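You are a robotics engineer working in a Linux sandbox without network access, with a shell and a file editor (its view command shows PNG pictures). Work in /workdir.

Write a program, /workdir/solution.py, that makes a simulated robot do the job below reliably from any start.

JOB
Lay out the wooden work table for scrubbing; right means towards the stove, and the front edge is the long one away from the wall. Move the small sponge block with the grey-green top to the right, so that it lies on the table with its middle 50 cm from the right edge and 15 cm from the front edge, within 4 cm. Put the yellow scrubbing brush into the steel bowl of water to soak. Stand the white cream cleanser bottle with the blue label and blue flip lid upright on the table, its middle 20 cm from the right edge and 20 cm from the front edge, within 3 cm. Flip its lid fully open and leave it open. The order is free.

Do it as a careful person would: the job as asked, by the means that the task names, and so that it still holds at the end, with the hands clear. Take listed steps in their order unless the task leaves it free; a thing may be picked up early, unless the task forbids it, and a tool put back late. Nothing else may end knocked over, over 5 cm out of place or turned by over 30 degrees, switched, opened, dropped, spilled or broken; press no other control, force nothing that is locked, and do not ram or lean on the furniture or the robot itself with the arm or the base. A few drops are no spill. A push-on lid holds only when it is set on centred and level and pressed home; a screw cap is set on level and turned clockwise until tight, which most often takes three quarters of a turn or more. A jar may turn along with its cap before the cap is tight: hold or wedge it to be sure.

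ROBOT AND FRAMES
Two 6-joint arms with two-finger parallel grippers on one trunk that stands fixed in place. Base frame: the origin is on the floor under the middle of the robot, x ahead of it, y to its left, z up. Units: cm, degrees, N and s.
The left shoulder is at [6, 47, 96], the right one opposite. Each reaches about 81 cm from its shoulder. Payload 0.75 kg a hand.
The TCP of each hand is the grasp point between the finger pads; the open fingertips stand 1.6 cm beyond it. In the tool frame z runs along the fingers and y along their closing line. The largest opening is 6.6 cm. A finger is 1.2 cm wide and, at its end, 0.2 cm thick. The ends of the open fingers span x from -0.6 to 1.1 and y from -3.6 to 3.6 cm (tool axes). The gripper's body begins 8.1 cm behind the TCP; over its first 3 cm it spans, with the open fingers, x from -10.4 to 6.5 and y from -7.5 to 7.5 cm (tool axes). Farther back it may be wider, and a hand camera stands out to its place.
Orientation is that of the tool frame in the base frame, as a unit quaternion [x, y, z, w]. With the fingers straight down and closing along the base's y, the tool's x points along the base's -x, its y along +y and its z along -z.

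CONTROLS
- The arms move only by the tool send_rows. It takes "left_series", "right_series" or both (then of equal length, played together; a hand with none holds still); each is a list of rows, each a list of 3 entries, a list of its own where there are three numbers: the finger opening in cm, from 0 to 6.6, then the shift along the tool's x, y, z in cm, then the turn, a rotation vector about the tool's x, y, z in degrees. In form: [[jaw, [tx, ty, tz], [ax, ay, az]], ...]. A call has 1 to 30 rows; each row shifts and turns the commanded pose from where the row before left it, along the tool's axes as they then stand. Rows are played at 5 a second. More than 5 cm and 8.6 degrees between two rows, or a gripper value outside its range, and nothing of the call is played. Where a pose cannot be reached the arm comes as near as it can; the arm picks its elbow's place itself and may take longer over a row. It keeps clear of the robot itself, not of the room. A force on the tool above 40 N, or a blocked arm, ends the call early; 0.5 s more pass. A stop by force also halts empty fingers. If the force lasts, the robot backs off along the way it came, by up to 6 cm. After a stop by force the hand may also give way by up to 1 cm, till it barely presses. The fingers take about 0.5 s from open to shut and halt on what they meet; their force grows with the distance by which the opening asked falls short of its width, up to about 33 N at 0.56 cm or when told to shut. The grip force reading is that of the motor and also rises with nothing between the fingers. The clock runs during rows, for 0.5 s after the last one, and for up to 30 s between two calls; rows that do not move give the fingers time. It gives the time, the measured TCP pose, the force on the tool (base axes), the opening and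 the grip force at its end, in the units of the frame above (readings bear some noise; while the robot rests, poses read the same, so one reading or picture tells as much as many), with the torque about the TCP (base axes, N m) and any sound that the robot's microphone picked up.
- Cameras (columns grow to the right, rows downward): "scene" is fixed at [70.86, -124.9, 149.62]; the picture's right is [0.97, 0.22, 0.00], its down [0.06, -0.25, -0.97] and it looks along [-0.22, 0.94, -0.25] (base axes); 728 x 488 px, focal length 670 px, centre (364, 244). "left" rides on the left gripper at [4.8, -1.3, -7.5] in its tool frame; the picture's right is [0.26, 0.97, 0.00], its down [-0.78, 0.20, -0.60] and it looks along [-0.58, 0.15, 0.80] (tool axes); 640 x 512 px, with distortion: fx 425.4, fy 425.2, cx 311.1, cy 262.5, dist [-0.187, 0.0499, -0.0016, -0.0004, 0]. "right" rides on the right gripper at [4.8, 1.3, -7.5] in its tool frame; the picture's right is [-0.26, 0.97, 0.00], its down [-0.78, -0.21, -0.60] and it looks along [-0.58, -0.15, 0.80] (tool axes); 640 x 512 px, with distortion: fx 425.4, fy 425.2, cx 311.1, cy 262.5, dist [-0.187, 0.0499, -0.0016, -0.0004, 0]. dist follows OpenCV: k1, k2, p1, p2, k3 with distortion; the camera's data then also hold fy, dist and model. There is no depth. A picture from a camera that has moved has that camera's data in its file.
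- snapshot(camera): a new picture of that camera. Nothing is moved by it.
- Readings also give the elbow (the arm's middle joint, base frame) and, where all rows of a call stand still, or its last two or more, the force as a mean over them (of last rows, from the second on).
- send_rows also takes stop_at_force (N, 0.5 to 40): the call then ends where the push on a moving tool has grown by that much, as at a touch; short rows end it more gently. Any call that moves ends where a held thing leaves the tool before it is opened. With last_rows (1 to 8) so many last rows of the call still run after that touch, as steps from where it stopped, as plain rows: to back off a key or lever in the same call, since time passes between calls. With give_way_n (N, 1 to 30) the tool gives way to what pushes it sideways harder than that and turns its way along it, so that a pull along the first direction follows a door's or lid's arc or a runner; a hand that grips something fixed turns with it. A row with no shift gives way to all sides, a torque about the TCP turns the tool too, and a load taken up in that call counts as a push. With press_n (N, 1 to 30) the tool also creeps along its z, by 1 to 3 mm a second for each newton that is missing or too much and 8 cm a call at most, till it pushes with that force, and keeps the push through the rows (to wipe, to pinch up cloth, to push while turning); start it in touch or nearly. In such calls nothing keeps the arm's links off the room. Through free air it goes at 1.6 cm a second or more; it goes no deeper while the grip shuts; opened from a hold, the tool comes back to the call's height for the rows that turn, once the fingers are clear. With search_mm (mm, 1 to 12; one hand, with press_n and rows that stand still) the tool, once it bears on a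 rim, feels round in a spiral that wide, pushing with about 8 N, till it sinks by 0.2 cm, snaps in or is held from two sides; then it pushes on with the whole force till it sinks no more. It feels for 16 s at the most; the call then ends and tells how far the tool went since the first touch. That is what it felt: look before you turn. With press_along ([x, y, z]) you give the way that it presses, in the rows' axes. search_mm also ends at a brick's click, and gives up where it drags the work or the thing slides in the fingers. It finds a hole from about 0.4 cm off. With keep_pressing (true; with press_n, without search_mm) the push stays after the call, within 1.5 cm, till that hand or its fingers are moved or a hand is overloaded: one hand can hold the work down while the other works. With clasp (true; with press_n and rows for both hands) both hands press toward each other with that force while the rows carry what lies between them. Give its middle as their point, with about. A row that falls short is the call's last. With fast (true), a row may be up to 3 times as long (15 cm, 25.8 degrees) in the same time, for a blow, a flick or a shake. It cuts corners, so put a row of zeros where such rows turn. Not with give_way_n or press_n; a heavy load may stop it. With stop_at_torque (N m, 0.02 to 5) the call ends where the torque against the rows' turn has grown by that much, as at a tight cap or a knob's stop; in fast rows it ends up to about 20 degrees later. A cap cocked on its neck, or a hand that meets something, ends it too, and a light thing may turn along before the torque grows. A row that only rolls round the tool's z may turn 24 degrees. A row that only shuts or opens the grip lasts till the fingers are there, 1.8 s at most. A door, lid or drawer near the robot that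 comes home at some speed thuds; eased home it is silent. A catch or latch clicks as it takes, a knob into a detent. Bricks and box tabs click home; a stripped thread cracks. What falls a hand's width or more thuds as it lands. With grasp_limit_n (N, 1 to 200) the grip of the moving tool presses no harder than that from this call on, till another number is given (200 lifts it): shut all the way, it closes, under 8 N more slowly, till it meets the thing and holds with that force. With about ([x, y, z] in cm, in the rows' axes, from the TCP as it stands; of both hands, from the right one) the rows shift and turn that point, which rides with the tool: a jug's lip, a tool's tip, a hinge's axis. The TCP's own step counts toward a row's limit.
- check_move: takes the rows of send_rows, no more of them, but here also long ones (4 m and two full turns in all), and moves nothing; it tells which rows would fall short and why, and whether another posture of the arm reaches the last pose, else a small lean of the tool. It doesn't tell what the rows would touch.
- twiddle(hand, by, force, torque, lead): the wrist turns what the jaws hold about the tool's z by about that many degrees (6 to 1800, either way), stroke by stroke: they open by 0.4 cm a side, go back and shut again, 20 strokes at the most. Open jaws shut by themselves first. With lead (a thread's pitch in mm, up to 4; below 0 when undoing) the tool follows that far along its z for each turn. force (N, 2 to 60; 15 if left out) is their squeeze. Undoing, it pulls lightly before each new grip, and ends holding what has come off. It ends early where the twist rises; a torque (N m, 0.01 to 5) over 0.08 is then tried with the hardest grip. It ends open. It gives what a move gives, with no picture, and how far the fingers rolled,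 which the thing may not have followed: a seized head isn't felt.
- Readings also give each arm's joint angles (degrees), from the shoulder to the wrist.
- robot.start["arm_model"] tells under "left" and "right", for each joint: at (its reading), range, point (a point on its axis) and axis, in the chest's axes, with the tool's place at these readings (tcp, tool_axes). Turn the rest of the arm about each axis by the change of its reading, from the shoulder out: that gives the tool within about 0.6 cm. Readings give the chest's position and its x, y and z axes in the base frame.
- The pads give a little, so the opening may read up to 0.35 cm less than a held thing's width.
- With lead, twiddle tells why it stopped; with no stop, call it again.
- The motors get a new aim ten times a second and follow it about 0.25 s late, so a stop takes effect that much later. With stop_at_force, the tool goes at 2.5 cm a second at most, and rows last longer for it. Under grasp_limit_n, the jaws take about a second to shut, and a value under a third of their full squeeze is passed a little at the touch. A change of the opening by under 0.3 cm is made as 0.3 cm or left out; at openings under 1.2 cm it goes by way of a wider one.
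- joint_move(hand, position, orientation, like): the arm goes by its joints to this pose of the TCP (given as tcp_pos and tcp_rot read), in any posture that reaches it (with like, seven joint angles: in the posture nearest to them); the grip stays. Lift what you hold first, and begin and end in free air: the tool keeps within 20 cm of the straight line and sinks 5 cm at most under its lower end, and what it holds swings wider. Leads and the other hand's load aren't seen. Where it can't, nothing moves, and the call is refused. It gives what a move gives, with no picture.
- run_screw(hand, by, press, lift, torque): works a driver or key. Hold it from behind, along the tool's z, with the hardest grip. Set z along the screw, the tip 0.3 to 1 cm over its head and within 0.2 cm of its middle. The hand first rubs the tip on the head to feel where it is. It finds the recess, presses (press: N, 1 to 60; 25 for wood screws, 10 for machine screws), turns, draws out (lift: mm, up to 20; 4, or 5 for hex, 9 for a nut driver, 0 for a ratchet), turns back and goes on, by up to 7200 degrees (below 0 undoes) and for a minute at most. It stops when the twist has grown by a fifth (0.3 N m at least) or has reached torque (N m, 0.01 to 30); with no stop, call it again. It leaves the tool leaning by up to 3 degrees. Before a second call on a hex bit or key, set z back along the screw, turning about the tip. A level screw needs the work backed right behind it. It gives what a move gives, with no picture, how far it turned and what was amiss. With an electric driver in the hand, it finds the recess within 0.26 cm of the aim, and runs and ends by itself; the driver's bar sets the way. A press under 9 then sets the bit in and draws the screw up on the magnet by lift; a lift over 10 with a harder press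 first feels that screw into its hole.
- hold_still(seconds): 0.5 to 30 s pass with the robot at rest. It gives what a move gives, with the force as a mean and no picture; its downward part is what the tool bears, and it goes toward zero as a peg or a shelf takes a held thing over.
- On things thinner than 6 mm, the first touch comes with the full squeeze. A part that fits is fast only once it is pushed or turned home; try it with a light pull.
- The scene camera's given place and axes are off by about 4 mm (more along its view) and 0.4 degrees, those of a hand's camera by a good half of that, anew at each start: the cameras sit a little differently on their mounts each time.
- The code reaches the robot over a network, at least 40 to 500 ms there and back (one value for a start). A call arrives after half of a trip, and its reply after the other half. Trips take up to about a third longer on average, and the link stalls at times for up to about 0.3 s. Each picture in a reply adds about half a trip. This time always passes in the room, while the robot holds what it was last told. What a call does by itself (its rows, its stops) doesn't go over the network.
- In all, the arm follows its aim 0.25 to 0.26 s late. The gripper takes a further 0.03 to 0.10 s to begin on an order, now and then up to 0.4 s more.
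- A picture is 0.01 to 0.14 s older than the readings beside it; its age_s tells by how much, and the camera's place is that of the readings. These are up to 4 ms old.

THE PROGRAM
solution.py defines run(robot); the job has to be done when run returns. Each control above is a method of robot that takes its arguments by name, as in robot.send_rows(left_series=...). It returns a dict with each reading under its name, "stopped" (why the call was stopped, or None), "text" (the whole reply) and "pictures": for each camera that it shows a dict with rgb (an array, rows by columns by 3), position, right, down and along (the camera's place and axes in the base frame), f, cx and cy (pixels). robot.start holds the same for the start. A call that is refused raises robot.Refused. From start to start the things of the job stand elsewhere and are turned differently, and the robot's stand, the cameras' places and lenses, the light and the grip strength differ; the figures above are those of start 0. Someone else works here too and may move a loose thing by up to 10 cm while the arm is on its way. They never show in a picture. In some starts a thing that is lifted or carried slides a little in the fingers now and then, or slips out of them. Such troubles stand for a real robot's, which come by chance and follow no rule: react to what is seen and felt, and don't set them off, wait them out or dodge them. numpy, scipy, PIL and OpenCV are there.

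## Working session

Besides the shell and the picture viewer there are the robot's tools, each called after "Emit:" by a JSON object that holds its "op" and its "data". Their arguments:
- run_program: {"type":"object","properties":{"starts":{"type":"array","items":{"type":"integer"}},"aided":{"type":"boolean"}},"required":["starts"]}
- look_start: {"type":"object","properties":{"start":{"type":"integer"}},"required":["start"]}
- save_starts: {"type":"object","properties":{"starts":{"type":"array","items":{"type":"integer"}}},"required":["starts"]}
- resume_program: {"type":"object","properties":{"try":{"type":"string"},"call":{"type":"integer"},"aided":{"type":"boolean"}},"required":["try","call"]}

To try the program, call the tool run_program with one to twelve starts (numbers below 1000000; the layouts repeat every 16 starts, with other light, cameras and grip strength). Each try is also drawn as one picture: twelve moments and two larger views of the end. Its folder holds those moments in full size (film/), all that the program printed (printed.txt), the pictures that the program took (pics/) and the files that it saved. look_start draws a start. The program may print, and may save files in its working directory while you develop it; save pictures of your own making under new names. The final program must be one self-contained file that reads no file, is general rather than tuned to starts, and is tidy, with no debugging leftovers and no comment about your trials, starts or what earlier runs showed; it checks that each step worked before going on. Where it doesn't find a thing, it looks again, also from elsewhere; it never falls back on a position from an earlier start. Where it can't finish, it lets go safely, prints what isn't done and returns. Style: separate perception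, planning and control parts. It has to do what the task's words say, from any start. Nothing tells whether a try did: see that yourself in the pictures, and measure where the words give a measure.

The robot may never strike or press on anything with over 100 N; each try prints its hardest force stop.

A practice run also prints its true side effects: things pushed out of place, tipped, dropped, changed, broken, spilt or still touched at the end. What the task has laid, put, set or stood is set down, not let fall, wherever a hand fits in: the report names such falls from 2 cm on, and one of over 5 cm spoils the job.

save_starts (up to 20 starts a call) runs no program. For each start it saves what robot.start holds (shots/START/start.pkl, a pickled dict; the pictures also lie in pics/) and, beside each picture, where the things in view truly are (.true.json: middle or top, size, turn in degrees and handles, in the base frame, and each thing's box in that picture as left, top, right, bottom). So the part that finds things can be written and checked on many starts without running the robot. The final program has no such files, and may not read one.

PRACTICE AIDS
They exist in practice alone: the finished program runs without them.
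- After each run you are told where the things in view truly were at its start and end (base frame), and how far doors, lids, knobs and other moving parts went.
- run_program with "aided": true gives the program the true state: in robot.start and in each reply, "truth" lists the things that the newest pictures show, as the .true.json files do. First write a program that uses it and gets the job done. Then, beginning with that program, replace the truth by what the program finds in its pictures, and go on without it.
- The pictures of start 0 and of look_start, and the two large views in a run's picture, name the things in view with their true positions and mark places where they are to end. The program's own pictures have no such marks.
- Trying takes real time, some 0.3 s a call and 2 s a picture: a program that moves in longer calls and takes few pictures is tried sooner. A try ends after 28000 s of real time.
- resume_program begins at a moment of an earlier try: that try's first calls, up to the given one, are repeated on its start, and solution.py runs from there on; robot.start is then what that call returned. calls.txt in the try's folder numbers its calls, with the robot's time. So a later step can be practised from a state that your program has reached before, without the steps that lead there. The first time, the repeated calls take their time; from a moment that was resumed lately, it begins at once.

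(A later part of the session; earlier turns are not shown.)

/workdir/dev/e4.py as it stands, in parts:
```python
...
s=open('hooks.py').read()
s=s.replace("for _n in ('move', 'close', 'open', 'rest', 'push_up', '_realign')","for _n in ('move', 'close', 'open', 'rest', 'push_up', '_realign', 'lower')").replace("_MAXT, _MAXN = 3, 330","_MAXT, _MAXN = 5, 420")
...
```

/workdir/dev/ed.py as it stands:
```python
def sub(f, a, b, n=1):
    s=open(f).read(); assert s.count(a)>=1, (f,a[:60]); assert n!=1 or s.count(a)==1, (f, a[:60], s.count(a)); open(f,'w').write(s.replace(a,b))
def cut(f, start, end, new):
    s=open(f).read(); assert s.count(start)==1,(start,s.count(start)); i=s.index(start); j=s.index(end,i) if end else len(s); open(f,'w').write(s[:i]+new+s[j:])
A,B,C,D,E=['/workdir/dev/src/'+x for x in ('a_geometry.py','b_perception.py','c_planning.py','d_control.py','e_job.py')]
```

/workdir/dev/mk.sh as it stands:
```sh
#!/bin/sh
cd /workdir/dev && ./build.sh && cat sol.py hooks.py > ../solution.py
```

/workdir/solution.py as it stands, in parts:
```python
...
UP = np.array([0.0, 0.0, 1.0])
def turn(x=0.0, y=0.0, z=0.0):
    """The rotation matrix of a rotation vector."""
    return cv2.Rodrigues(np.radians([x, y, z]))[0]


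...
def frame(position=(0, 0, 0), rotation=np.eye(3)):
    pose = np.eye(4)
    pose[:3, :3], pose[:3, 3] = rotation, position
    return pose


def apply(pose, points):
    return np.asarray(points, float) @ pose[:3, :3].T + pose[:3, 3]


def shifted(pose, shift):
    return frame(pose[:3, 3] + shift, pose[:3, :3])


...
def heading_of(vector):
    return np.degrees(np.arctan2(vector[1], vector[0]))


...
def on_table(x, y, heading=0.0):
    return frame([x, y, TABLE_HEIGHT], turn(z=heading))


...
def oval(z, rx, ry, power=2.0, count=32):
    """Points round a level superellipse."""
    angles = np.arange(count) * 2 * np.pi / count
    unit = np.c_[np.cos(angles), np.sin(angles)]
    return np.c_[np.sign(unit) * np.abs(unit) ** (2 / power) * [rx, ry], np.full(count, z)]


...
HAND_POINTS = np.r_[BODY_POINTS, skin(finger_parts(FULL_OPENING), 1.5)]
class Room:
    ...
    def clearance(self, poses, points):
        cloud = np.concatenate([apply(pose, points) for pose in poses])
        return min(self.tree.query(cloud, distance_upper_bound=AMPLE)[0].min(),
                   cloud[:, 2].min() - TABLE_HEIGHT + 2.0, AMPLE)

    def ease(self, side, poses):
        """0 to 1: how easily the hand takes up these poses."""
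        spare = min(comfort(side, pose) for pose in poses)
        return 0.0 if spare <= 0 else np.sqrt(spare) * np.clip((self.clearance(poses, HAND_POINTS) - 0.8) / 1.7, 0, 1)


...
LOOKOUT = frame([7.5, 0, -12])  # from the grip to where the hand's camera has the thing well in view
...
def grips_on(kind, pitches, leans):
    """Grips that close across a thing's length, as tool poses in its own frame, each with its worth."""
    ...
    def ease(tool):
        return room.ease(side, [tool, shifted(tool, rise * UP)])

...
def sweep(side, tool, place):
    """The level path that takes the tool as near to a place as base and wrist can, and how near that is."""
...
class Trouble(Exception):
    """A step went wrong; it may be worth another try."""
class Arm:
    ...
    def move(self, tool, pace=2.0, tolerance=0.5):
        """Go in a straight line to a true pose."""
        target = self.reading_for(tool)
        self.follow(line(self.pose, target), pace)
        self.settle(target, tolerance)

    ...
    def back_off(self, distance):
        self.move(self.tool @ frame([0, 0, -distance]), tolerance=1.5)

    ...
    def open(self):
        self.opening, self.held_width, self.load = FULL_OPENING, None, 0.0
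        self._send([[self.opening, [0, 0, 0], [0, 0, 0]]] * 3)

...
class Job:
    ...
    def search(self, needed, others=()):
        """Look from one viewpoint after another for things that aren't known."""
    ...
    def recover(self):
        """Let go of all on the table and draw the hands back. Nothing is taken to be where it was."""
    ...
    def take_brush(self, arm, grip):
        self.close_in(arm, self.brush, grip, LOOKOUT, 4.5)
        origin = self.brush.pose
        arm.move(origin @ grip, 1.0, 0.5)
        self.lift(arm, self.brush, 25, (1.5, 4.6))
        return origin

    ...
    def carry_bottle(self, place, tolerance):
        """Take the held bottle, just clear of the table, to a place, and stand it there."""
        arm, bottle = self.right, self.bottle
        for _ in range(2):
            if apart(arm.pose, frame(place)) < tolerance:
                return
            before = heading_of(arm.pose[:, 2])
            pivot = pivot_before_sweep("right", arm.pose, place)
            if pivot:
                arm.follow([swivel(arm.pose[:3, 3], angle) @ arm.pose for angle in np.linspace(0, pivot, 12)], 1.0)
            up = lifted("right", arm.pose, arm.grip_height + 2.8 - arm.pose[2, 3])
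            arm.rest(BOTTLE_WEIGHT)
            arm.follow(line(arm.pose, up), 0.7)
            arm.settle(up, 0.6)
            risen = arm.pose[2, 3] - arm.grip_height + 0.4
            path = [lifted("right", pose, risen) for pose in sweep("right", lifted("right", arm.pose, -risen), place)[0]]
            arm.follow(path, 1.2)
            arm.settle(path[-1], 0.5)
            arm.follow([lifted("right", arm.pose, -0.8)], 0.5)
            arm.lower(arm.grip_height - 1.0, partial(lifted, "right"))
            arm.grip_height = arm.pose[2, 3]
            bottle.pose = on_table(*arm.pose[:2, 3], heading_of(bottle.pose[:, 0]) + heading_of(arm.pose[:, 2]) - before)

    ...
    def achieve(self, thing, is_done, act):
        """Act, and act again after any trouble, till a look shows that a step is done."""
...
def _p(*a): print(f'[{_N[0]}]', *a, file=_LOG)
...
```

```bash
cd /workdir/dev; grep -vE "route|^\[[0-9]+\]     (left|right) (rest|open)" ../runs/019_start27/log.txt | cut -c1-190 | head -150
```

```text
[0] == brush_soaks
[1]     left _realign [ 30.   47.  115.8]  q [-19.  91.   0. 109.] w 6.6
[3] detect bowl 0.99 [51.7 19.4 89.6] h-2 t0  skew [-2.8 -0.6  0.9] true [52.0, 19.4, 95.0] -69.0 tilt 0
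[3] detect sponge 0.97 [40.2 48.6 90.1] h85 t0  skew [-2.1  0.5  1. ] true [41.0, 48.5, 91.4]  tilt 
[5] confirm bowl 0.99 [51.6 19.4 89.4] h-3 t0 skew [-2.9 -0.3  0.4] true [52.0, 19.4, 95.0] -69.0 tilt 0
[5] brush_in False (0.0s)
[5] == brush_soaks False 
[5] == soak_brush
[6]     right _realign [ 30.1 -47.  115.8]  q [-19.  91.   0. 109.] w 6.6
[8] detect brush None
[8] detect brush None
[8] detect brush None
[8] detect bottle 0.87 [48.7 -0.7 90.9] h2 t0  skew [-0.2  0.7 -1.3] true [49.1, -0.2, 100.3] -90.0 tilt 0 lid -0.0
[10] detect brush 0.98 [33.5 -3.5 91.2] h-169 t0  skew [ 0.1  0.6 -1.4] true [33.6, -3.6, 94.2] -169.0 tilt 0
[10] detect brush 0.74 [33.9 -2.3 90.1] h-169 t0  skew [ 0.6  0.4 -1.3] true [33.6, -3.6, 94.2] -169.0 tilt 0
[10] detect brush 0.56 [34.2 -3.  90. ] h12 t0  skew [-0.3  0.5 -1.3] true [33.6, -3.6, 94.2] -169.0 tilt 0
[12] find_corner [ 24.1 -37.5  90. ] h-0 t0 (0.0s)
[14] find_corner [ 23.7 -37.5  90. ] h-0 t0 (0.0s)
[14] best_pick left 0.60 at [34.5 -3.3 98.2] head -9 pitch 58 x [-0.8 -0.3 -0.5] -> at [52.6 19.2 99.7] head -32 pitch 58 x [-0.9  0.1 -0.5] (0.1s)
[14] best_pick left 0.60 at [34.5 -3.3 98.2] head -9 pitch 58 x [-0.8 -0.3 -0.5] -> at [52.6 19.2 99.7] head -32 pitch 58 x [-0.9  0.1 -0.5] (0.1s)
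[17] confirm brush 0.91 [34.5 -2.8 89.7] h-169 t0 skew [-2.5  1.8  0.3] true [33.6, -3.6, 94.2] -169.0 tilt 0
[20]     left move [ 33.   -2.2 100.6] err [-0.2  0.   0.1] q [32. 60. 32. 76.] w 6.6
[21] fit brush 0.96 [35.2 -2.8 89.5] h-169 t0  skew [-3.2  2.   0.5] true [33.6, -3.6, 94.2] -169.0 tilt 0
[23]     left move [ 33.9  -2.3 100.1] err [ 0.1 -0.1 -0.2] q [33. 59. 32. 76.] w 6.6
[26]     left move [36.1 -2.6 96.6] err [-0.1 -0.1  0.1] q [36. 60. 32. 71.] w 6.6
[27]     left close [36.1 -2.7 97. ]  q [36. 60. 32. 71.] w 2.31
[29]     left move [36.  -2.6 99.8] err [-0.1  0.   0. ] q [36. 56. 31. 75.] w 2.31
[29] == bowl_stayed
[30] peeking [-5.2  3.1  2. ] 15 (0.1s)
[32] find_near bowl 0.65 [51.7 19.4 89.7] h-3 t0  skew [-2.3  0.   0.9] true [52.0, 19.4, 95.0] -69.0 tilt 0
[32] == bowl_stayed True 
[34]     left move [ 52.6  19.2 101.3] err [-0.   0.  -0.4] q [16. 83.  5. 49.] w 2.31
[40]     left lower [53.2 19.4 99.6]  q [17. 87.  6. 43.] w 2.31
[42]     left move [ 49.5  21.4 105. ] err [-0.3  0.1 -0.4] q [ 7. 89.  6. 50.] w 6.6
[42] == brush_soaks
[44] confirm bowl 0.88 [50.7 19.3 89.3] h-2 t0 skew [-3.2 -0.   0.2] true [51.2, 19.5, 95.0] -72.0 tilt 0
[44] brush_in True (0.0s)
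[44] == brush_soaks True 
[44] == bottle_stands
[44] == bottle_stands False None
[44] == stand_bottle
[47] confirm bottle 0.82 [49.4 -0.9 90.5] h1 t0 skew [-0.7  0.8  0.9] true [49.1, -0.2, 100.3] -90.0 tilt 0 lid -0.0
[50]     right move [ 49.4  -7.4 103.9] err [-0.1 -0.1 -0.2] q [30. 83. 90. 63.] w 6.6
[51] fit bottle 0.85 [49.4 -1.  90.4] h1 t0  skew [-0.4  0.5  0.9] true [49.1, -0.2, 100.3] -90.0 tilt 0 lid -0.0
[52]     right move [ 49.5  -7.5 104.3] err [ 0.  -0.1  0.3] q [30. 83. 90. 63.] w 6.6
[55]     right move [ 49.4  -1.1 102.9] err [-0.  -0.1  0. ] q [36. 74. 92. 57.] w 6.6
[56]     right close [ 49.4  -1.1 102.9]  q [36. 75. 91. 57.] w 4.49
[57] == carry_bottle
[57] pivot_before_sweep 0 (0.7s)
[64]     right lower [ 45.1  -2.7 105.3]  q [35. 72. 86. 74.] w 4.45
[64] == flip_lid
[65] == lid_is_open
[66] read_cap bottle 0.98 [44.3 -2.5 90.3] h16 t0 0 skew [-0.2  0.1 -0. ] true [44.7, -2.2, 100.3] -75.0 tilt 0 lid -0.0
[66] == lid_is_open False 
[68]     left move [ 44.2   2.2 109.5] err [ 0.1  0.  -0.2] q [ 19.  87. -88.  49.] w 6.6
[68] == lid_is_open
[69] read_cap bottle 0.97 [44.5 -2.6 90.3] h16 t0 0 skew [-0.   0.2  0.2] true [44.7, -2.2, 100.3] -75.0 tilt 0 lid -0.0
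[69] == lid_is_open False 
[73]     left move [ 44.5  -2.3 108.9] err [-0.2 -0.1  0.2] q [ 26.  79. -88.  45.] w 6.6
[75]     left push_up [ 46.6  -1.9 111.6]  q [ 27.  70. -79.  48.] w 6.6
[77]     left move [ 51.5  -1.5 115.6] err [ 0.1  0.1 -0.7] q [ 37.  47. -70.  54.] w 6.6
[78]     left move [ 50.5   7.2 117. ] err [-0.2 -0.1 -0.6] q [ 24.  66. -75.  61.] w 6.6
[79]     left move [ 43.9   6.7 110.3] err [-0.   0.2 -0.3] q [ 14.  93. -87.  53.] w 6.6
[81]     right close [ 45.2  -2.8 105.3]  q [35. 71. 85. 74.] w 4.45
[82] == lid_is_open
[83] read_cap bottle 0.97 [44.4 -2.5 90.3] h16 t1 0 skew [-0.4  0.2  0.2] true [44.9, -2.4, 100.3] -75.0 tilt 0 lid -0.0
[83] == lid_is_open False 
[86]     left move [ 44.3   2.  109.6] err [ 0.1  0.  -0. ] q [ 20.  86. -87.  49.] w 6.6
[86] == lid_is_open
[87] read_cap bottle 0.98 [44.7 -2.9 90.3] h16 t0 0 skew [-0.2  0.3  0.3] true [44.9, -2.4, 100.3] -75.0 tilt 0 lid -0.0
[87] == lid_is_open False 
[92]     left move [ 45.3  -1.9 108.4] err [ 0.4  0.5 -0.3] q [ 26.  79. -87.  45.] w 6.6
[93]     left push_up [ 46.7  -2.2 111.6]  q [ 28.  68. -79.  49.] w 6.6
[96]     left move [ 51.6  -1.8 116.5] err [-0.1  0.   0.1] q [ 38.  42. -68.  56.] w 6.6
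[97]     left move [ 50.8   7.  118. ] err [-0.1  0.1 -0.5] q [ 24.  63. -74.  61.] w 6.6
[98]     left move [ 44.1   6.4 110.1] err [ 0.   0.1 -0.5] q [ 15.  92. -87.  53.] w 6.6
[100]     right close [ 45.3  -2.8 105.1]  q [35. 71. 85. 73.] w 4.45
[101] == lid_is_open
[102] read_cap bottle 0.93 [45.4 -2.7 90.2] h16 t0 150 skew [-0.   0.4  4.9] true [44.9, -2.5, 100.3] -75.0 tilt 0 lid 150.0
[102] == lid_is_open True 
[103] == carry_bottle
[103] pivot_before_sweep 0 (0.4s)
[113]     right lower [ 43.7 -18.1 105.3]  q [ 34.  71.  71. 106.] w 4.45
[115]     right move [ 49.2 -25.2 106.6] err [ 0.2 -0.1 -0.7] q [ 43.  51.  72. 117.] w 6.56
[115] == bottle_stands
[118] confirm bottle 0.81 [ 43.4 -18.3  90.9] h37 t0 skew [ 0.3  0.8 -0.8] true [43.8, -18.5, 100.3] -54.0 tilt 0 lid 150.0
[118] find_corner [ 23.7 -37.5  90. ] h-0 t0 (0.0s)
[118] == bottle_stands True [-0.3 -0.7  0.9]
[118] == sponge_lies
[118] == sponge_lies False 
[118] == move_sponge
[118] best_pick left 0.22 at [40.2 48.6 92.3] head 85 pitch 75 x [-0.1 -1.  -0.3] -> at [37.5 12.5 92.2] head 25 pitch 75 x [-0.9 -0.4 -0.3] (0.0s)
[121] confirm sponge 0.98 [41.  48.7 90.6] h84 t0 skew [-0.2 -0.8  0.7] true [41.0, 48.5, 91.4]  tilt 
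[122]     left move [40.6 47.7 96.5] err [-0.2 -0.  -0.2] q [  1. 109.  16.  73.] w 6.6
[123] fit sponge 0.99 [41.  48.7 90.4] h84 t0  skew [ 0.5 -1.4  0.7] true [41.0, 48.5, 91.4]  tilt 
[124]     left move [40.7 47.8 96.2] err [-0.2  0.1 -0.2] q [  1. 109.  15.  72.] w 6.6
[125]     left move [42.8 47.4 96.4] err [ 0.   0.  -0.3] q [ 21.  84.  13. 101.] w 6.6
[128]     left move [42.8 48.  94.1] err [-0.1 -0.2  0.1] q [23. 87. 13. 97.] w 6.6
[129]     left move [40.5 48.6 93.8] err [-0.3  0.3 -0.1] q [18. 94. 13. 94.] w 6.6
[130]     left move [38.8 49.1 92.6] err [-0.2  0.2  0. ] q [  1. 117.  16.  64.] w 6.6
[131]     left close [38.8 49.1 92.6]  q [  0. 117.  16.  64.] w 4.39
[132]     left move [38.4 49.1 95.2] err [-0.4  0.  -0.3] q [ -2. 115.  15.  69.] w 4.39
[134]     left move [37.8 12.2 94.3] err [ 0.2 -0.2  0.1] q [22. 84. 14. 72.] w 4.39
[140]     left lower [37.7 12.8 91.9]  q [22. 88. 15. 67.] w 4.45
[142]     left move [35.7 12.2 98.3] err [-0.2  0.2 -0.4] q [18. 82. 14. 78.] w 6.6
[142] == sponge_lies
[144] confirm sponge 0.98 [36.4 10.7 90.1] h21 t0 skew [-3.2  1.7  0.8] true [37.2, 10.2, 91.4]  tilt 
[144] == sponge_lies False 
[144] == move_sponge
[144] best_pick left 0.23 at [36.4 10.7 92.3] head 21 pitch 75 x [-0.9 -0.3 -0.3] -> at [38.2 11.3 92.2] head 36 pitch 75 x [-0.8 -0.6 -0.3] (0.0s)
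[146] confirm sponge 0.98 [37.4 10.7 90.4] h19 t0 skew [-2.1 -0.1  0.9] true [37.2, 10.2, 91.4]  tilt 
[148]     left move [36.5 10.3 96.4] err [ 0.1 -0.1 -0.1] q [23. 78. 15. 77.] w 6.6
[149] fit sponge 0.99 [37.6 10.8 90.4] h20 t0  skew [-2.2 -1.3  0.8] true [37.2, 10.2, 91.4]  tilt 
[150]     left move [36.6 10.4 96.2] err [ 0.   0.  -0.2] q [24. 77. 15. 79.] w 6.6
[151]     left move [35.8 12.6 96.5] err [-0.1  0.3 -0.2] q [  6. 105.   7.  44.] w 6.6
[154]     left move [36.7 12.6 94. ] err [ 0.1  0.1 -0. ] q [  8. 107.   7.  39.] w 6.6
[155]     left move [37.3 10.4 93.7] err [ 0.   0.  -0.3] q [ 12. 102.   7.  40.] w 6.6
[156]     left move [38.3  9.  92.4] err [ 0.1  0.1 -0.2] q [30. 74. 15. 76.] w 6.6
[157]     left close [38.3  8.9 92.4]  q [30. 74. 15. 76.] w 4.73
[158]     left move [38.3  8.9 95.1] err [-0.  -0.  -0.1] q [29. 70. 15. 80.] w 4.25
[160]     left move [38.1 11.3 94.2] err [-0.1 -0.   0. ] q [28. 75. 15. 81.] w 4.25
[166]     left lower [38.  11.6 92. ]  q [28. 79. 17. 76.] w 4.32
[168]     left move [36.3 10.6 98.4] err [-0.   0.1 -0.4] q [25. 70. 16. 88.] w 6.6
[168] == sponge_lies
[170] confirm sponge 0.98 [36.9 11.3 89.9] h38 t0 skew [-2.9  1.4  0.2] true [37.5, 10.9, 91.4]  tilt 
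[170] == sponge_lies True 
[170] == brush_soaks
[172] confirm bowl 0.76 [51.7 18.8 88.9] h-2 t1 skew [-3.7 -2.1  0.2] true [51.2, 19.5, 95.0] -72.0 tilt 0
[172] brush_in True (0.0s)
[172] == brush_soaks True 
[172] == bottle_stands
[174] confirm bottle 0.80 [ 43.3 -18.2  91. ] h37 t0 skew [ 0.4  0.9 -0.7] true [43.8, -18.5, 100.3] -54.0 tilt 0 lid 150.0
[174] find_corner [ 23.7 -37.5  90. ] h-0 t0 (0.0s)
[174] == bottle_stands True [-0.5 -0.7  1. ]
[174] == sponge_lies
[176] confirm sponge 0.98 [36.9 11.2 89.9] h38 t0 skew [-3.   1.8  0. ] true [37.5, 10.9, 91.4]  tilt 
[176] == sponge_lies True 
[178] cpu 60.709321478
```

```bash
cd /workdir/dev; for s in 17 21 22 28 30 35 42; do echo "--- $s"; grep -E "TROUBLE|find_corner|bottle_stands (True|False) \[|read_cap|find_near|SOUND|lower|STOP" ../runs/019_start$s/log.txt | cut -c1-170; done
```

```text
--- 17
[10] find_corner [ 22.3 -36.5  90. ] h0 t0 (0.0s)
[12] find_corner [ 22.3 -36.5  90. ] h0 t0 (0.0s)
[30]     right lower [31.1 -9.2 96.6]  q [20. 82.  7. 78.] w 2.06
[47] find_near bowl 0.93 [59.  29.4 89.9] h1 t0  skew [-2.4 -0.2  3.8] true [59.8, 29.4, 95.0] 11.0 tilt 0
[55]     left lower [ 56.5  31.3 100.3]  q [15. 87. -1. 48.] w 2.53
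[86]     right lower [ 44.2  -3.  105.3]  q [37. 71. 88. 79.] w 4.47
[88] read_cap bottle 0.79 [42.5 -1.2 90.2] h22 t4 0 skew [-0.7  1.2 -0.1] true [42.0, -1.6, 100.4] -65.0 tilt 2 lid -0.0
[92] read_cap bottle 0.97 [41.9 -1.2 90.2] h22 t2 0 skew [ 0.3  1.9 -0.1] true [42.0, -1.6, 100.4] -65.0 tilt 2 lid -0.0
[109] read_cap bottle 0.91 [42.7 -2.  90.1] h22 t3 150 skew [1.7 3.2 3.2] true [42.1, -1.8, 100.3] -66.0 tilt 1 lid 150.0
[120]     right lower [ 42.1 -16.5 105.1]  q [ 35.  71.  72. 107.] w 4.44
[124] find_corner [ 23.1 -37.3  90. ] h0 t0 (0.0s)
[124] == bottle_stands False [-3.2  0.9  0.4]
[145]     right lower [ 44.2 -19.8 100.9]  q [ 25.  95. -75.  86.] w 4.68
[150] find_corner [ 23.5 -37.7  90. ] h0 t0 (0.0s)
[150] == bottle_stands True [-0.1  0.6  0.4]
[170]     left lower [38.4 12.3 92. ]  q [25. 81. -2. 72.] w 4.19
[178] find_corner [ 23.5 -37.3  90. ] h0 t0 (0.0s)
[178] == bottle_stands True [-0.2  0.4  0.5]
--- 21
[10] find_corner [ 23.5 -38.2  90. ] h0 t0 (0.0s)
[12] find_corner [ 23.5 -37.8  90. ] h0 t0 (0.0s)
[18] TROUBLE the brush has moved
[43]     right lower [32.2 -9.  96.6]  q [20. 80.  0. 78.] w 2.12
[59] find_near bowl 0.96 [53.  23.3 89.9] h1 t0  skew [-1.5 -0.  -0.3] true [53.1, 23.5, 95.0] 43.0 tilt 0
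[66]     left lower [ 50.2  23.7 100.5]  q [11. 93. 28. 52.] w 2.3
[92]     right lower [ 44.6  -2.9 103.6]  q [36. 73. 86. 75.] w 4.49
[94] read_cap bottle 0.97 [43.1 -2.3 90. ] h16 t1 0 skew [-0.1  0.4  0.4] true [43.8, -2.0, 100.3] -73.0 tilt 2 lid -0.0
[98] read_cap bottle 0.98 [42.9 -2.6 90.1] h17 t0 0 skew [-0.1  0.2  0.5] true [43.8, -2.0, 100.3] -73.0 tilt 2 lid -0.0
[112] read_cap bottle 0.93 [43.7 -2.7 90. ] h17 t0 150 skew [-0.1  0.2  4.2] true [44.0, -2.2, 100.3] -73.0 tilt 1 lid 150.0
[121]     right lower [ 43.8 -18.2 103.6]  q [ 36.  71.  70. 106.] w 4.45
[125] find_corner [ 23.9 -37.8  90. ] h0 t0 (0.0s)
[125] == bottle_stands True [-0.6 -0.5  0.8]
[145]     left lower [39.1 12.2 92.3]  q [30. 74. 15. 81.] w 4.4
[153] find_corner [ 23.9 -37.8  90. ] h0 t0 (0.0s)
[153] == bottle_stands True [-0.5 -0.6  0.8]
--- 22
[10] find_corner [ 28.2 -38.5  90. ] h-1 t0 (0.0s)
[12] find_corner [ 28.6 -38.1  90. ] h-1 t0 (0.0s)
[29] find_near bowl 0.61 [69.2 19.6 90.4] h2 t0  skew [ 2.4 -0.5 -6.2] true [70.0, 20.9, 95.0] -65.0 tilt 0
[37]     left lower [ 66.1  22.4 100.5]  q [31. 67.  5. 35.] w 2.3
[61]     right lower [ 45.   -3.2 102.7]  q [37. 73. 84. 75.] w 4.64
[63] read_cap bottle 0.97 [45.4 -2.2 91.1] h26 t2 0 skew [ 1.  -0.8  0. ] true [44.7, -2.8, 100.3] -62.0 tilt 1 lid -0.0
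[66] read_cap bottle 0.97 [45.4 -2.2 91. ] h16 t1 0 skew [ 1.9 -1.4 -0.6] true [44.7, -2.8, 100.3] -62.0 tilt 1 lid -0.0
[79] read_cap bottle 0.89 [46.1 -2.3 91. ] h16 t1 150 skew [ 2.2 -0.5 -1.3] true [44.8, -2.9, 100.3] -63.0 tilt 0 lid 150.0
[90]     right lower [ 49.1 -18.4 102.8]  q [36. 73. 75. 93.] w 4.58
[94] find_corner [ 29.  -37.7  90. ] h-1 t0 (0.0s)
[94] == bottle_stands True [-0.3 -0.9  0.4]
[114]     left lower [44.1 12.1 92.2]  q [ 28.  79. -16.  64.] w 4.73
[122] find_corner [ 28.6 -37.7  90. ] h-1 t0 (0.0s)
[122] == bottle_stands True [-0.4 -0.7  0.5]
--- 28
[10] find_corner [ 28.2 -42.2  90. ] h0 t0 (0.0s)
[12] find_corner [ 28.6 -42.2  90. ] h0 t0 (0.0s)
[31]     right lower [ 38.4 -11.3  97.9]  q [23. 81. 36. 77.] w 2.28
[49] find_near bowl 0.99 [61.1 15.3 89.9] h1 t0  skew [ 1.  -2.5 -4.4] true [61.3, 15.6, 95.0] 107.0 tilt 0
[57]     left lower [ 58.8  17.6 100.6]  q [25. 75. -5. 40.] w 2.39
[82]     right lower [ 44.6  -2.8 104.7]  q [38. 69. 86. 78.] w 4.53
[84] read_cap bottle 0.97 [42.7 -2.4 90.1] h30 t3 0 skew [ 0.9 -2.  -0.3] true [43.4, -1.9, 100.3] -61.0 tilt 1 lid -0.0
[88] read_cap bottle 0.97 [42.9 -2.1 90.2] h20 t2 0 skew [ 1.  -3.3 -1. ] true [43.4, -1.9, 100.3] -61.0 tilt 1 lid -0.0
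[102] read_cap bottle 0.87 [43.8 -2.5 89.8] h20 t2 150 skew [ 2.8 -2.5 -1.1] true [43.5, -1.9, 100.3] -62.0 tilt 1 lid 150.0
[114]     right lower [ 48.5 -22.4 104.6]  q [ 37.  69.  74. 104.] w 4.53
[118] find_corner [ 29.  -42.6  90. ] h0 t0 (0.0s)
[118] == bottle_stands True [-1.7  0.6  1.2]
[138]     left lower [44.   7.3 91.9]  q [34. 68. 10. 67.] w 4.07
[146] find_corner [ 29.  -42.2  90. ] h0 t0 (0.0s)
[146] == bottle_stands True [-1.6  0.3  1.3]
--- 30
[12] find_corner [ 23.3 -37.7  90. ] h-1 t0 (0.0s)
[14] find_corner [ 23.3 -37.7  90. ] h-1 t0 (0.0s)
[17] TROUBLE the brush is not where it was
[39] find_near bowl 0.96 [53.  21.1 90.9] h0 t0  skew [ 3.5  0.1 -3. ] true [53.2, 21.6, 95.0] 149.0 tilt 0
[48]     left lower [ 49.2  21.6 100.6]  q [13. 88. 21. 57.] w 2.28
[77]     right lower [ 44.6  -3.3 104. ]  q [39. 68. 85. 81.] w 4.49
[80] read_cap bottle 0.97 [44.3 -2.3 90.9] h32 t2 0 skew [ 1.1 -0.8 -0.5] true [43.8, -2.8, 100.3] -59.0 tilt 1 lid -0.0
[83] read_cap bottle 0.97 [44.2 -2.  90.9] h22 t1 0 skew [ 1.1 -1.3 -1.6] true [43.8, -2.8, 100.3] -59.0 tilt 1 lid -0.0
[102] read_cap bottle 0.87 [45.4 -3.  90.8] h22 t2 150 skew [ 2.2 -0.2 -1.4] true [44.0, -3.0, 100.3] -60.0 tilt 0 lid 150.0
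[114]     right lower [ 43.4 -18.1 104.1]  q [ 38.  67.  71. 111.] w 4.39
[118] find_corner [ 23.7 -37.3  90. ] h-1 t0 (0.0s)
[118] == bottle_stands True [-0.9 -0.9  0. ]
[140]     left lower [38.1 12.5 92.1]  q [ 13. 106.  28.  39.] w 4.16
[148] find_corner [ 23.7 -37.3  90. ] h-1 t0 (0.0s)
[148] == bottle_stands True [-1.  -0.9 -0. ]
--- 35
[10] find_corner [ 28.6 -43.8  90. ] h0 t0 (0.0s)
[12] find_corner [ 28.2 -43.   90. ] h0 t0 (0.0s)
[30]     right lower [36.2 -9.1 97.1]  q [21. 85. 35. 71.] w 2.28
[50] find_near bowl 0.99 [69.8 19.7 89.4] h1 t0  skew [-2.9  0.9  0.8] true [69.8, 19.8, 95.0] 66.0 tilt 0
[59]     left lower [ 66.7  20.4 100.1]  q [34. 65. 23. 34.] w 2.36
[90]     right lower [ 44.2  -3.  101.8]  q [36. 77. 86. 72.] w 4.45
[92] read_cap bottle 0.97 [43.7 -3.7 89.5] h15 t1 0 skew [-0.4  0.5 -0.2] true [44.2, -3.0, 100.3] -74.0 tilt 1 lid -0.0
[96] read_cap bottle 0.98 [43.8 -3.9 89.7] h15 t1 0 skew [-0.7  0.8 -0.2] true [44.2, -3.0, 100.3] -74.0 tilt 1 lid -0.0
[111] read_cap bottle 0.93 [44.2 -4.1 89.5] h14 t0 150 skew [-0.4  0.9  2.6] true [44.3, -3.2, 100.3] -74.0 tilt 0 lid 150.0
[122]     right lower [ 48.2 -23.2 101.9]  q [34. 75. 70. 99.] w 4.45
[126] find_corner [ 29.  -42.6  90. ] h0 t0 (0.0s)
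[126] == bottle_stands True [-0.7 -1.1  0.3]
[148]     left lower [44.1  7.5 91.6]  q [34. 68. -4. 67.] w 4.12
[156] find_corner [ 28.6 -42.6  90. ] h0 t0 (0.0s)
[156] == bottle_stands True [-0.4 -1.2  0.4]
--- 42
[10] find_corner [ 28.7 -43.8  90. ] h0 t0 (0.0s)
[12] find_corner [ 28.7 -43.   90. ] h0 t0 (0.0s)
[32]     right lower [37.  -9.3 97. ]  q [26. 71.  1. 82.] w 2.22
[50] find_near bowl 1.00 [68.2 18.9 89.6] h1 t0  skew [ 4.  -1.7 -3.8] true [68.4, 19.0, 95.0] -111.0 tilt 0
[60]     left lower [ 64.5  19.8 100.7]  q [32. 67. 29. 39.] w 2.58
[92]     right lower [ 44.3  -3.  102.9]  q [38. 71. 84. 78.] w 4.65
[94] read_cap bottle 0.97 [44.4 -2.1 91.5] h29 t4 0 skew [ 1.6 -2.  -0.5] true [44.2, -2.5, 100.3] -60.0 tilt 1 lid -0.0
[98] read_cap bottle 0.97 [44.5 -1.6 91.4] h19 t2 0 skew [ 2.1 -3.3 -1.1] true [44.2, -2.5, 100.3] -60.0 tilt 1 lid -0.0
[110] read_cap bottle 0.88 [45.5 -2.3 91.4] h19 t2 150 skew [ 3.2 -2.9 -1.3] true [44.3, -2.6, 100.3] -61.0 tilt 1 lid 150.0
[120]     right lower [ 49.2 -23.4 103. ]  q [ 38.  68.  72. 104.] w 4.53
[124] find_corner [ 29.1 -42.9  90. ] h0 t0 (0.0s)
[124] == bottle_stands True [ 0.5 -0.8  0.7]
[145]     left lower [43.7  7.1 92.1]  q [30. 75. -7. 59.] w 4.44
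[153] find_corner [ 29.1 -42.9  90. ] h0 t0 (0.0s)
[153] == bottle_stands True [ 0.3 -0.7  0.9]
```

```bash
cd /workdir/dev; cat > e6.py <<'EOF'
from ed import *
sub(E,'''            before = heading_of(arm.pose[:, 2])
''','''            before = heading_of(arm.pose[:, 2])
            cargo = apply(np.linalg.inv(arm.pose) @ on_table(*arm.pose[:2, 3]), oval(1, 4, 4))
            if self.room(bottle).clearance(sweep("right", arm.pose, place)[0], np.r_[HAND_POINTS, cargo]) < 0.5:
                raise Trouble("something is in the bottle's way")
''')
EOF
python e6.py; cat > hack_side.py <<'EOF'

_work = Job.work
def _w(s):
    s.search(s.brush, s.things)
    room = s.room(s.brush); grips = grips_on(s.brush.kind, (90, 75, 60), (0,))
    best = None
    for side in ('right', 'left'):
      for sign in (1, -1):
        edge = frame([0, -sign * 3, 0]); tip = s.brush.pose @ frame([0, 0, 0.8]) @ edge @ frame(rotation=turn(x=60 * sign)) @ np.linalg.inv(edge)
        for w, g in grips:
            e = room.ease(side, [s.brush.pose @ g, s.brush.pose @ g @ LOOKOUT, tip @ g])
            if best is None or e > best[0]: best = (e, side, sign, g)
    e, side, sign, g = best; arm = s.arms[side]; _p('HACK', e, side, sign)
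    origin = s.take_brush(arm, g)
    edge = frame([0, -sign * 3, 0]); tip = origin @ frame([0, 0, 0.8]) @ edge @ frame(rotation=turn(x=60 * sign)) @ np.linalg.inv(edge)
    arm.move(shifted(tip @ g, UP), 1.5, 0.7); arm.move(tip @ g, 1.5, 0.7); arm.open(); arm.back_off(10)
    s.recover()
    s.achieve(s.brush, s.brush_soaks, s.soak_brush)
    return []
Job.work = _w
EOF
./mk.sh; cat hack_side.py >> ../solution.py
```

```text
(no output)
```

Emit:
{"op": "run_program", "data": {"starts": [0,1,3,4,9,13], "aided": true}}

```text
start 0: the program ran to its end; ended at 282 s after 85 calls; force stops 0; side effects: none; picture: runs/020_start0/film.png
truly, at the start (base frame, cm): white scrub sponge middle [41.0, 48.5, 91.4]; work table top [61.0, 23.5, 90.0], turned -90.0 degrees; scrubbing brush middle [33.3, -7.9, 94.2], turned -24.0 degrees; steel mixing bowl middle [68.0, 26.4, 95.0], turned 91.0 degrees; cream cleanser middle [53.6, -1.7, 100.3], turned -90.0 degrees; cream cleanser flip lid middle [53.6, -1.7, 111.0], turned to -0.0 degrees (shut 0.0, open 150.0)
truly, at the end (base frame, cm): white scrub sponge middle [41.0, 48.5, 91.4]; work table top [61.0, 23.5, 90.0], turned -90.0 degrees; scrubbing brush middle [37.0, 5.6, 92.6], turned -12.0 degrees; steel mixing bowl middle [68.0, 26.4, 95.0], turned 91.0 degrees; cream cleanser middle [53.6, -1.7, 100.3], turned -90.0 degrees; cream cleanser flip lid middle [53.6, -1.7, 111.0], turned to -0.0 degrees (shut 0.0, open 150.0)
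truly, parts that move: cream cleanser flip lid turns from 0 (shut) to 150 (open) degrees: -0 at the start, -0 to -0 on the way, -0 at the end; right table drawer slides from 0 (shut) to 360 (open) mm: 0 at the start, 0 to 0 on the way, 0 at the end; cooktop spray trigger turns from 0 (shut) to 24 (open) degrees: -0 at the start, -0 to -0 on the way, -0 at the end
brush: the brush is not where it was
brush: the brush is not where it was
brush: the brush is not where it was
brush: the brush is not where it was
brush: the brush is not where it was
The table is laid out.

start 1: the program ran to its end; ended at 323 s after 96 calls; force stops 0; side effects: none; picture: runs/020_start1/film.png
truly, at the start (base frame, cm): white scrub sponge middle [41.0, 48.5, 91.4]; scrubbing brush middle [32.4, -22.7, 94.2], turned 17.0 degrees; steel mixing bowl middle [59.8, 29.4, 95.0], turned 11.0 degrees; cream cleanser middle [50.1, 0.7, 100.3], turned -90.0 degrees; cream cleanser flip lid middle [50.1, 0.7, 111.0], turned to -0.0 degrees (shut 0.0, open 150.0)
truly, at the end (base frame, cm): white scrub sponge middle [41.0, 48.5, 91.4]; scrubbing brush middle [33.5, -33.1, 92.6], turned 8.0 degrees; steel mixing bowl middle [59.8, 29.4, 95.0], turned 11.0 degrees; cream cleanser middle [50.1, 0.7, 100.3], turned -90.0 degrees; cream cleanser flip lid middle [50.1, 0.7, 111.0], turned to -0.0 degrees (shut 0.0, open 150.0)
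truly, parts that move: cream cleanser flip lid turns from 0 (shut) to 150 (open) degrees: -0 at the start, -0 to -0 on the way, -0 at the end; right table drawer slides from 0 (shut) to 360 (open) mm: 0 at the start, 0 to 0 on the way, 0 at the end; cooktop spray trigger turns from 0 (shut) to 24 (open) degrees: -0 at the start, -0 to -0 on the way, -0 at the end
brush: the brush is not where it was
brush: the brush is not in sight
brush: the brush is not in sight
brush: the brush is not where it was
brush: the brush is not in sight
The table is laid out.

start 3: the program ran to its end; ended at 301 s after 120 calls; force stops 0; side effects: none; picture: runs/020_start3/film.png
truly, at the start (base frame, cm): white scrub sponge middle [46.0, 43.5, 91.4]; work table top [66.0, 18.5, 90.0], turned -90.0 degrees; scrubbing brush middle [49.1, -20.4, 94.2], turned -113.0 degrees; steel mixing bowl middle [69.8, 19.8, 95.0], turned 66.0 degrees; cream cleanser middle [51.4, -5.6, 100.3], turned -90.0 degrees; cream cleanser flip lid middle [51.4, -5.6, 111.0], turned to -0.0 degrees (shut 0.0, open 150.0)
truly, at the end (base frame, cm): white scrub sponge middle [46.0, 43.5, 91.4]; work table top [66.0, 18.5, 90.0], turned -90.0 degrees; scrubbing brush middle [67.0, 19.0, 95.2], turned -40.0 degrees; steel mixing bowl middle [67.3, 20.2, 95.0], turned 68.0 degrees; cream cleanser middle [51.4, -5.6, 100.3], turned -90.0 degrees; cream cleanser flip lid middle [51.4, -5.6, 111.0], turned to -0.0 degrees (shut 0.0, open 150.0)
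truly, parts that move: cream cleanser flip lid turns from 0 (shut) to 150 (open) degrees: -0 at the start, -0 to -0 on the way, -0 at the end; cooktop spray trigger turns from 0 (shut) to 24 (open) degrees: -0 at the start, -0 to -0 on the way, -0 at the end; kitchen cleaner spray bottle trigger turns from 0 (shut) to 20 (open) degrees: -0 at the start, -0 to -0 on the way, -0 at the end; right table drawer slides from 0 (shut) to 360 (open) mm: 0 at the start, 0 to 0 on the way, 0 at the end; left table drawer slides from 0 (shut) to 360 (open) mm: 0 at the start, 0 to 0 on the way, 0 at the end
brush: the bowl is not where it was
brush: the brush is not in sight
The table is laid out.

start 4: the program ran to its end; ended at 326 s after 98 calls; force stops 0; side effects: none; picture: runs/020_start4/film.png
truly, at the start (base frame, cm): white scrub sponge middle [46.0, 43.5, 91.4]; work table top [66.0, 18.5, 90.0], turned -90.0 degrees; scrubbing brush middle [39.9, -13.5, 94.2], turned 41.0 degrees; steel mixing bowl middle [66.5, 24.4, 95.0], turned 63.0 degrees; cream cleanser middle [51.9, -6.7, 100.3], turned -90.0 degrees; cream cleanser flip lid middle [51.9, -6.7, 111.0], turned to -0.0 degrees (shut 0.0, open 150.0)
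truly, at the end (base frame, cm): white scrub sponge middle [46.0, 43.5, 91.4]; work table top [66.0, 18.5, 90.0], turned -90.0 degrees; scrubbing brush middle [45.2, -22.3, 92.6], turned 27.0 degrees; steel mixing bowl middle [66.5, 24.4, 95.0], turned 63.0 degrees; cream cleanser middle [51.9, -6.7, 100.3], turned -90.0 degrees; cream cleanser flip lid middle [51.9, -6.7, 111.0], turned to -0.0 degrees (shut 0.0, open 150.0); scouring pad middle [72.0, 48.5, 90.5]
truly, parts that move: cream cleanser flip lid turns from 0 (shut) to 150 (open) degrees: -0 at the start, -0 to -0 on the way, -0 at the end; right table drawer slides from 0 (shut) to 360 (open) mm: 0 at the start, 0 to 0 on the way, 0 at the end
brush: the brush is not where it was
brush: the brush is not where it was
brush: the brush is not where it was
brush: the brush is not where it was
brush: the brush is not in sight
The table is laid out.

start 9: the program ran to its end; ended at 254 s after 111 calls; force stops 0; side effects: none; picture: runs/020_start9/film.png
truly, at the start (base frame, cm): white scrub sponge middle [41.0, 48.5, 91.4]; scrubbing brush middle [31.1, -24.3, 94.2], turned 5.0 degrees; steel mixing bowl middle [62.2, 27.7, 95.0], turned 3.0 degrees; cream cleanser middle [46.8, -1.4, 100.3], turned -90.0 degrees; cream cleanser flip lid middle [46.8, -1.4, 111.0], turned to -0.0 degrees (shut 0.0, open 150.0)
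truly, at the end (base frame, cm): white scrub sponge middle [41.0, 48.5, 91.4]; scrubbing brush middle [62.2, 28.2, 95.2], turned 112.0 degrees; steel mixing bowl middle [62.2, 27.7, 95.0], turned 3.0 degrees; cream cleanser middle [46.8, -1.4, 100.3], turned -90.0 degrees; cream cleanser flip lid middle [46.8, -1.4, 111.0], turned to -0.0 degrees (shut 0.0, open 150.0)
truly, parts that move: cream cleanser flip lid turns from 0 (shut) to 150 (open) degrees: -0 at the start, -0 to -0 on the way, -0 at the end; right table drawer slides from 0 (shut) to 360 (open) mm: 0 at the start, 0 to 0 on the way, 0 at the end; cooktop spray trigger turns from 0 (shut) to 24 (open) degrees: -0 at the start, -0 to -0 on the way, -0 at the end; kitchen cleaner spray bottle trigger turns from 0 (shut) to 20 (open) degrees: -0 at the start, -0 to -0 on the way, -0 at the end
brush: the brush is not in sight
brush: the brush is not in sight
The table is laid out.

start 13: the program ran to its end; ended at 327 s after 115 calls; force stops 0; side effects: none; picture: runs/020_start13/film.png
truly, at the start (base frame, cm): white scrub sponge middle [41.0, 48.5, 91.4]; scrubbing brush middle [38.7, -14.8, 94.2], turned 36.0 degrees; steel mixing bowl middle [64.8, 23.1, 95.0], turned 128.0 degrees; cream cleanser middle [53.6, -0.1, 100.3], turned -90.0 degrees; cream cleanser flip lid middle [53.6, -0.1, 111.0], turned to -0.0 degrees (shut 0.0, open 150.0)
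truly, at the end (base frame, cm): white scrub sponge middle [41.0, 48.5, 91.4]; work table top [61.0, 23.5, 90.0], turned -90.0 degrees; scrubbing brush middle [47.3, -27.0, 92.6], turned 52.0 degrees; steel mixing bowl middle [64.8, 23.1, 95.0], turned 128.0 degrees; cream cleanser middle [53.6, -0.1, 100.3], turned -90.0 degrees; cream cleanser flip lid middle [53.6, -0.1, 111.0], turned to -0.0 degrees (shut 0.0, open 150.0)
truly, parts that move: cream cleanser flip lid turns from 0 (shut) to 150 (open) degrees: -0 at the start, -0 to -0 on the way, -0 at the end; cooktop spray trigger turns from 0 (shut) to 24 (open) degrees: -0 at the start, -0 to -0 on the way, -0 at the end
brush: the brush is not in sight
brush: the brush is not in sight
brush: the brush is not in sight
brush: the brush is not in sight
brush: the brush is not in sight
The table is laid out.
```

```bash
cd /workdir/dev; grep -vE "route|^\[[0-9]+\]     (left|right) (rest|open)" ../runs/020_start0/log.txt | cut -c1-190 | head -70; ls ../runs/020_start0/ | head -50
```

```text
[1]     left _realign [ 30.   47.  115.8]  q [-19.  91.  -0. 109.] w 6.6
[3] detect bowl 0.99 [67.6 26.2 89.5] h-1 t0  skew [-0.  -2.2 -2.8] true [68.0, 26.4, 95.0] 91.0 tilt 0
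[3] detect sponge 0.96 [39.4 48.5 89.8] h85 t0  skew [ 0.5 -0.  -2.8] true [41.0, 48.5, 91.4]  tilt 
[4]     right _realign [ 30.  -47.1 115.8]  q [-19.  91.  -0. 109.] w 6.6
[6] detect brush 0.97 [33.4 -7.7 89.9] h-23 t0  skew [1.2 0.8 1.1] true [33.3, -7.9, 94.2] -24.0 tilt 0
[6] detect brush 0.34 [36.1 -7.8 89.8] h-25 t0  skew [0.7 0.5 1.1] true [33.3, -7.9, 94.2] -24.0 tilt 0
[6] detect brush 0.80 [34.  -6.5 90.2] h-20 t0  skew [2.6 0.3 1.1] true [33.3, -7.9, 94.2] -24.0 tilt 0
[6] detect bottle 0.93 [52.9 -2.3 90.8] h1 t0  skew [0.8 1.1 1.1] true [53.6, -1.7, 100.3] -90.0 tilt 0 lid -0.0
[6] HACK 0.9226587473820662 left -1
[9] confirm brush 0.97 [34.2 -7.1 90.7] h-25 t0 skew [ 0.6 -0.3 -4.1] true [33.3, -7.9, 94.2] -24.0 tilt 0
[11]     left move [ 28.9  -4.8 101.3] err [ 0.  -0.1 -0.3] q [30. 61. 24. 72.] w 6.6
[12] fit brush 0.98 [34.3 -7.3 90.5] h-24 t0  skew [-0.2 -1.8 -4.2] true [33.3, -7.9, 94.2] -24.0 tilt 0
[15]     left move [ 28.8  -5.2 101.7] err [-0.1 -0.2  0.2] q [31. 57. 23. 75.] w 6.6
[18]     left move [31.  -5.8 97.3] err [-0.   0.  -0.2] q [36. 58. 23. 70.] w 6.6
[19]     left close [31.  -5.9 97.7]  q [35. 58. 23. 70.] w 2.51
[20]     left move [ 30.8  -5.8 100.1] err [-0.1  0.1 -0.4] q [35. 53. 22. 75.] w 2.51
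[21]     left move [34.1  1.2 98.1] err [ 0.   0.1 -0.3] q [  13.  112. -100.   24.] w 2.51
[22]     left move [34.1  1.1 96.8] err [ 0.1  0.1 -0.7] q [  14.  112. -105.   25.] w 2.51
[24]     left move [ 32.5   9.9 100.8] err [-0.1 -0.  -0.3] q [ -2. 125. -91.  32.] w 6.6
[24] == recover
[25]     left move [ 31.1  18.  104.8] err [-0.1  0.1 -0.1] q [-17. 132. -76.  43.] w 6.6
[25] == brush_soaks
[27] detect bowl 0.99 [67.7 26.2 89.5] h3 t0  skew [-0.  -2.1 -2.8] true [68.0, 26.4, 95.0] 91.0 tilt 0
[27] detect sponge 0.98 [39.5 48.6 90. ] h-96 t0  skew [ 0.8  0.  -2.8] true [41.0, 48.5, 91.4]  tilt 
[29] confirm bowl 0.99 [67.5 26.1 89.4] h3 t0 skew [ 0.3 -1.5 -2.4] true [68.0, 26.4, 95.0] 91.0 tilt 0
[29] brush_in False (0.0s)
[29] == brush_soaks False 
[29] == soak_brush
[31] detect brush 0.84 [37.8  6.  90. ] h-9 t0  skew [ 2.4 -0.6  1. ] true [37.0, 5.6, 92.6] -12.0 tilt 106
[31] detect brush 0.68 [37.2  7.1 90.3] h167 t0  skew [1.9 0.1 1.1] true [37.0, 5.6, 92.6] -12.0 tilt 106
[31] detect brush 0.83 [36.3  4.7 90.1] h-13 t0  skew [-0.3  1.6  1. ] true [37.0, 5.6, 92.6] -12.0 tilt 106
[31] detect bottle 0.93 [52.9 -2.3 90.7] h1 t0  skew [0.8 1.1 1. ] true [53.6, -1.7, 100.3] -90.0 tilt 0 lid -0.0
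[33] find_corner [ 24.3 -38.1  90. ] h0 t0 (0.0s)
[35] find_corner [ 24.3 -38.1  90. ] h0 t0 (0.0s)
[35] best_pick left 0.44 at [34.2  6.5 97. ] head -9 pitch 50 x [-0.8  0.1 -0.6] -> at [64.2 27.6 99.7] head -24 pitch 50 x [-0.7  0.3 -0.6] (0.1s)
[35] best_pick left 0.44 at [34.2  6.5 97. ] head -9 pitch 50 x [-0.8  0.1 -0.6] -> at [64.2 27.6 99.7] head -24 pitch 50 x [-0.7  0.3 -0.6] (0.0s)
[38] TROUBLE the brush is not where it was
[38] confirm brush 0.16 [37.8  6.  90. ] h-9 t0 skew [ 0.3 -0.3 -4.8] true [37.0, 5.6, 92.6] -12.0 tilt 106
[38] == recover
[39]     left move [ 15.2  10.1 107.4] err [-0.1  0.1 -0.5] q [-1. 97. 40. 84.] w 6.6
[39] == brush_soaks
[41] detect bowl 0.99 [67.7 26.4 89.5] h-1 t0  skew [ 0.2 -2.2 -2.7] true [68.0, 26.4, 95.0] 91.0 tilt 0
[41] detect sponge 0.98 [39.6 48.7 89.9] h85 t0  skew [ 0.9 -0.3 -2.7] true [41.0, 48.5, 91.4]  tilt 
[43] confirm bowl 0.99 [67.6 26.3 89.3] h-1 t0 skew [ 0.4 -1.3 -1.7] true [68.0, 26.4, 95.0] 91.0 tilt 0
[43] brush_in False (0.0s)
[43] == brush_soaks False 
[43] == soak_brush
[45] detect brush 0.89 [38.   6.5 89.8] h-9 t0  skew [ 2.7 -0.8  1. ] true [37.0, 5.6, 92.6] -12.0 tilt 106
[45] detect brush 0.76 [35.9  7.1 90. ] h169 t0  skew [1.6 0.9 1. ] true [37.0, 5.6, 92.6] -12.0 tilt 106
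[45] detect brush 0.79 [36.7  5.7 90.1] h-11 t0  skew [0.5 1.1 1. ] true [37.0, 5.6, 92.6] -12.0 tilt 106
[45] detect bottle 0.92 [52.8 -2.3 90.8] h1 t0  skew [0.8 1.2 1. ] true [53.6, -1.7, 100.3] -90.0 tilt 0 lid -0.0
[45] best_pick left 0.45 at [34.5  7.  96.8] head -9 pitch 50 x [-0.8  0.1 -0.6] -> at [64.1 27.1 99.6] head -12 pitch 50 x [-0.7  0.2 -0.6] (0.0s)
[45] best_pick left 0.45 at [34.5  7.  96.8] head -9 pitch 50 x [-0.8  0.1 -0.6] -> at [64.1 27.1 99.6] head -12 pitch 50 x [-0.7  0.2 -0.6] (0.0s)
[48] TROUBLE the brush is not where it was
[48] confirm brush 0.23 [38.   6.5 90. ] h-9 t0 skew [ 0.4 -0.5 -4.5] true [37.0, 5.6, 92.6] -12.0 tilt 106
[48] == recover
[49]     left move [ 15.4  10.5 107.4] err [-0.1  0.2 -0.4] q [-1. 98. 40. 84.] w 6.6
[49] == brush_soaks
[51] detect bowl 0.99 [67.7 26.2 89.6] h1 t0  skew [ 0.1 -2.3 -2.7] true [68.0, 26.4, 95.0] 91.0 tilt 0
[51] detect sponge 0.98 [39.4 48.4 89.8] h-95 t0  skew [ 0.4  0.  -2.7] true [41.0, 48.5, 91.4]  tilt 
[53] confirm bowl 0.99 [67.5 26.3 89.3] h0 t0 skew [ 0.4 -1.3 -1.8] true [68.0, 26.4, 95.0] 91.0 tilt 0
[53] brush_in False (0.0s)
[53] == brush_soaks False 
[53] == soak_brush
[55] detect brush 0.87 [38.   6.6 89.7] h-9 t0  skew [ 2.8 -0.8  1.1] true [37.0, 5.6, 92.6] -12.0 tilt 106
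[55] detect brush 0.70 [37.2  7.1 90.2] h167 t0  skew [1.9 0.  1. ] true [37.0, 5.6, 92.6] -12.0 tilt 106
[55] detect brush 0.82 [36.3  5.3 90. ] h-14 t0  skew [0.2 1.8 0.9] true [37.0, 5.6, 92.6] -12.0 tilt 106
[55] detect bottle 0.93 [53.1 -2.  90.7] h1 t0  skew [1.2 0.8 1. ] true [53.6, -1.7, 100.3] -90.0 tilt 0 lid -0.0
[55] best_pick left 0.44 at [34.5  7.2 96.7] head -9 pitch 50 x [-0.8  0.1 -0.6] -> at [64.  27.1 99.6] head -12 pitch 50 x [-0.7  0.2 -0.6] (0.0s)
[55] best_pick left 0.44 at [34.5  7.2 96.7] head -9 pitch 50 x [-0.8  0.1 -0.6] -> at [64.  27.1 99.6] head -12 pitch 50 x [-0.7  0.2 -0.6] (0.0s)
calls.txt
film
film.png
log.txt
o003_bowl.png
o003_sponge.png
o006_bottle.png
o006_brush.png
o009_brush.png
o012_brush.png
o027_bowl.png
o027_sponge.png
o029_bowl.png
o031_bottle.png
o031_brush.png
o038_brush.png
o041_bowl.png
o041_sponge.png
o043_bowl.png
o045_bottle.png
o045_brush.png
o048_brush.png
o051_bowl.png
o051_sponge.png
o053_bowl.png
o055_bottle.png
o055_brush.png
o058_brush.png
o061_bowl.png
o061_sponge.png
o063_bowl.png
o065_bottle.png
o065_brush.png
o068_brush.png
o071_bowl.png
o071_sponge.png
o073_bowl.png
o075_bottle.png
o075_brush.png
o079_brush.png
o083_bowl.png
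o083_sponge.png
o085_bowl.png
pics
printed.txt
solution.py
```

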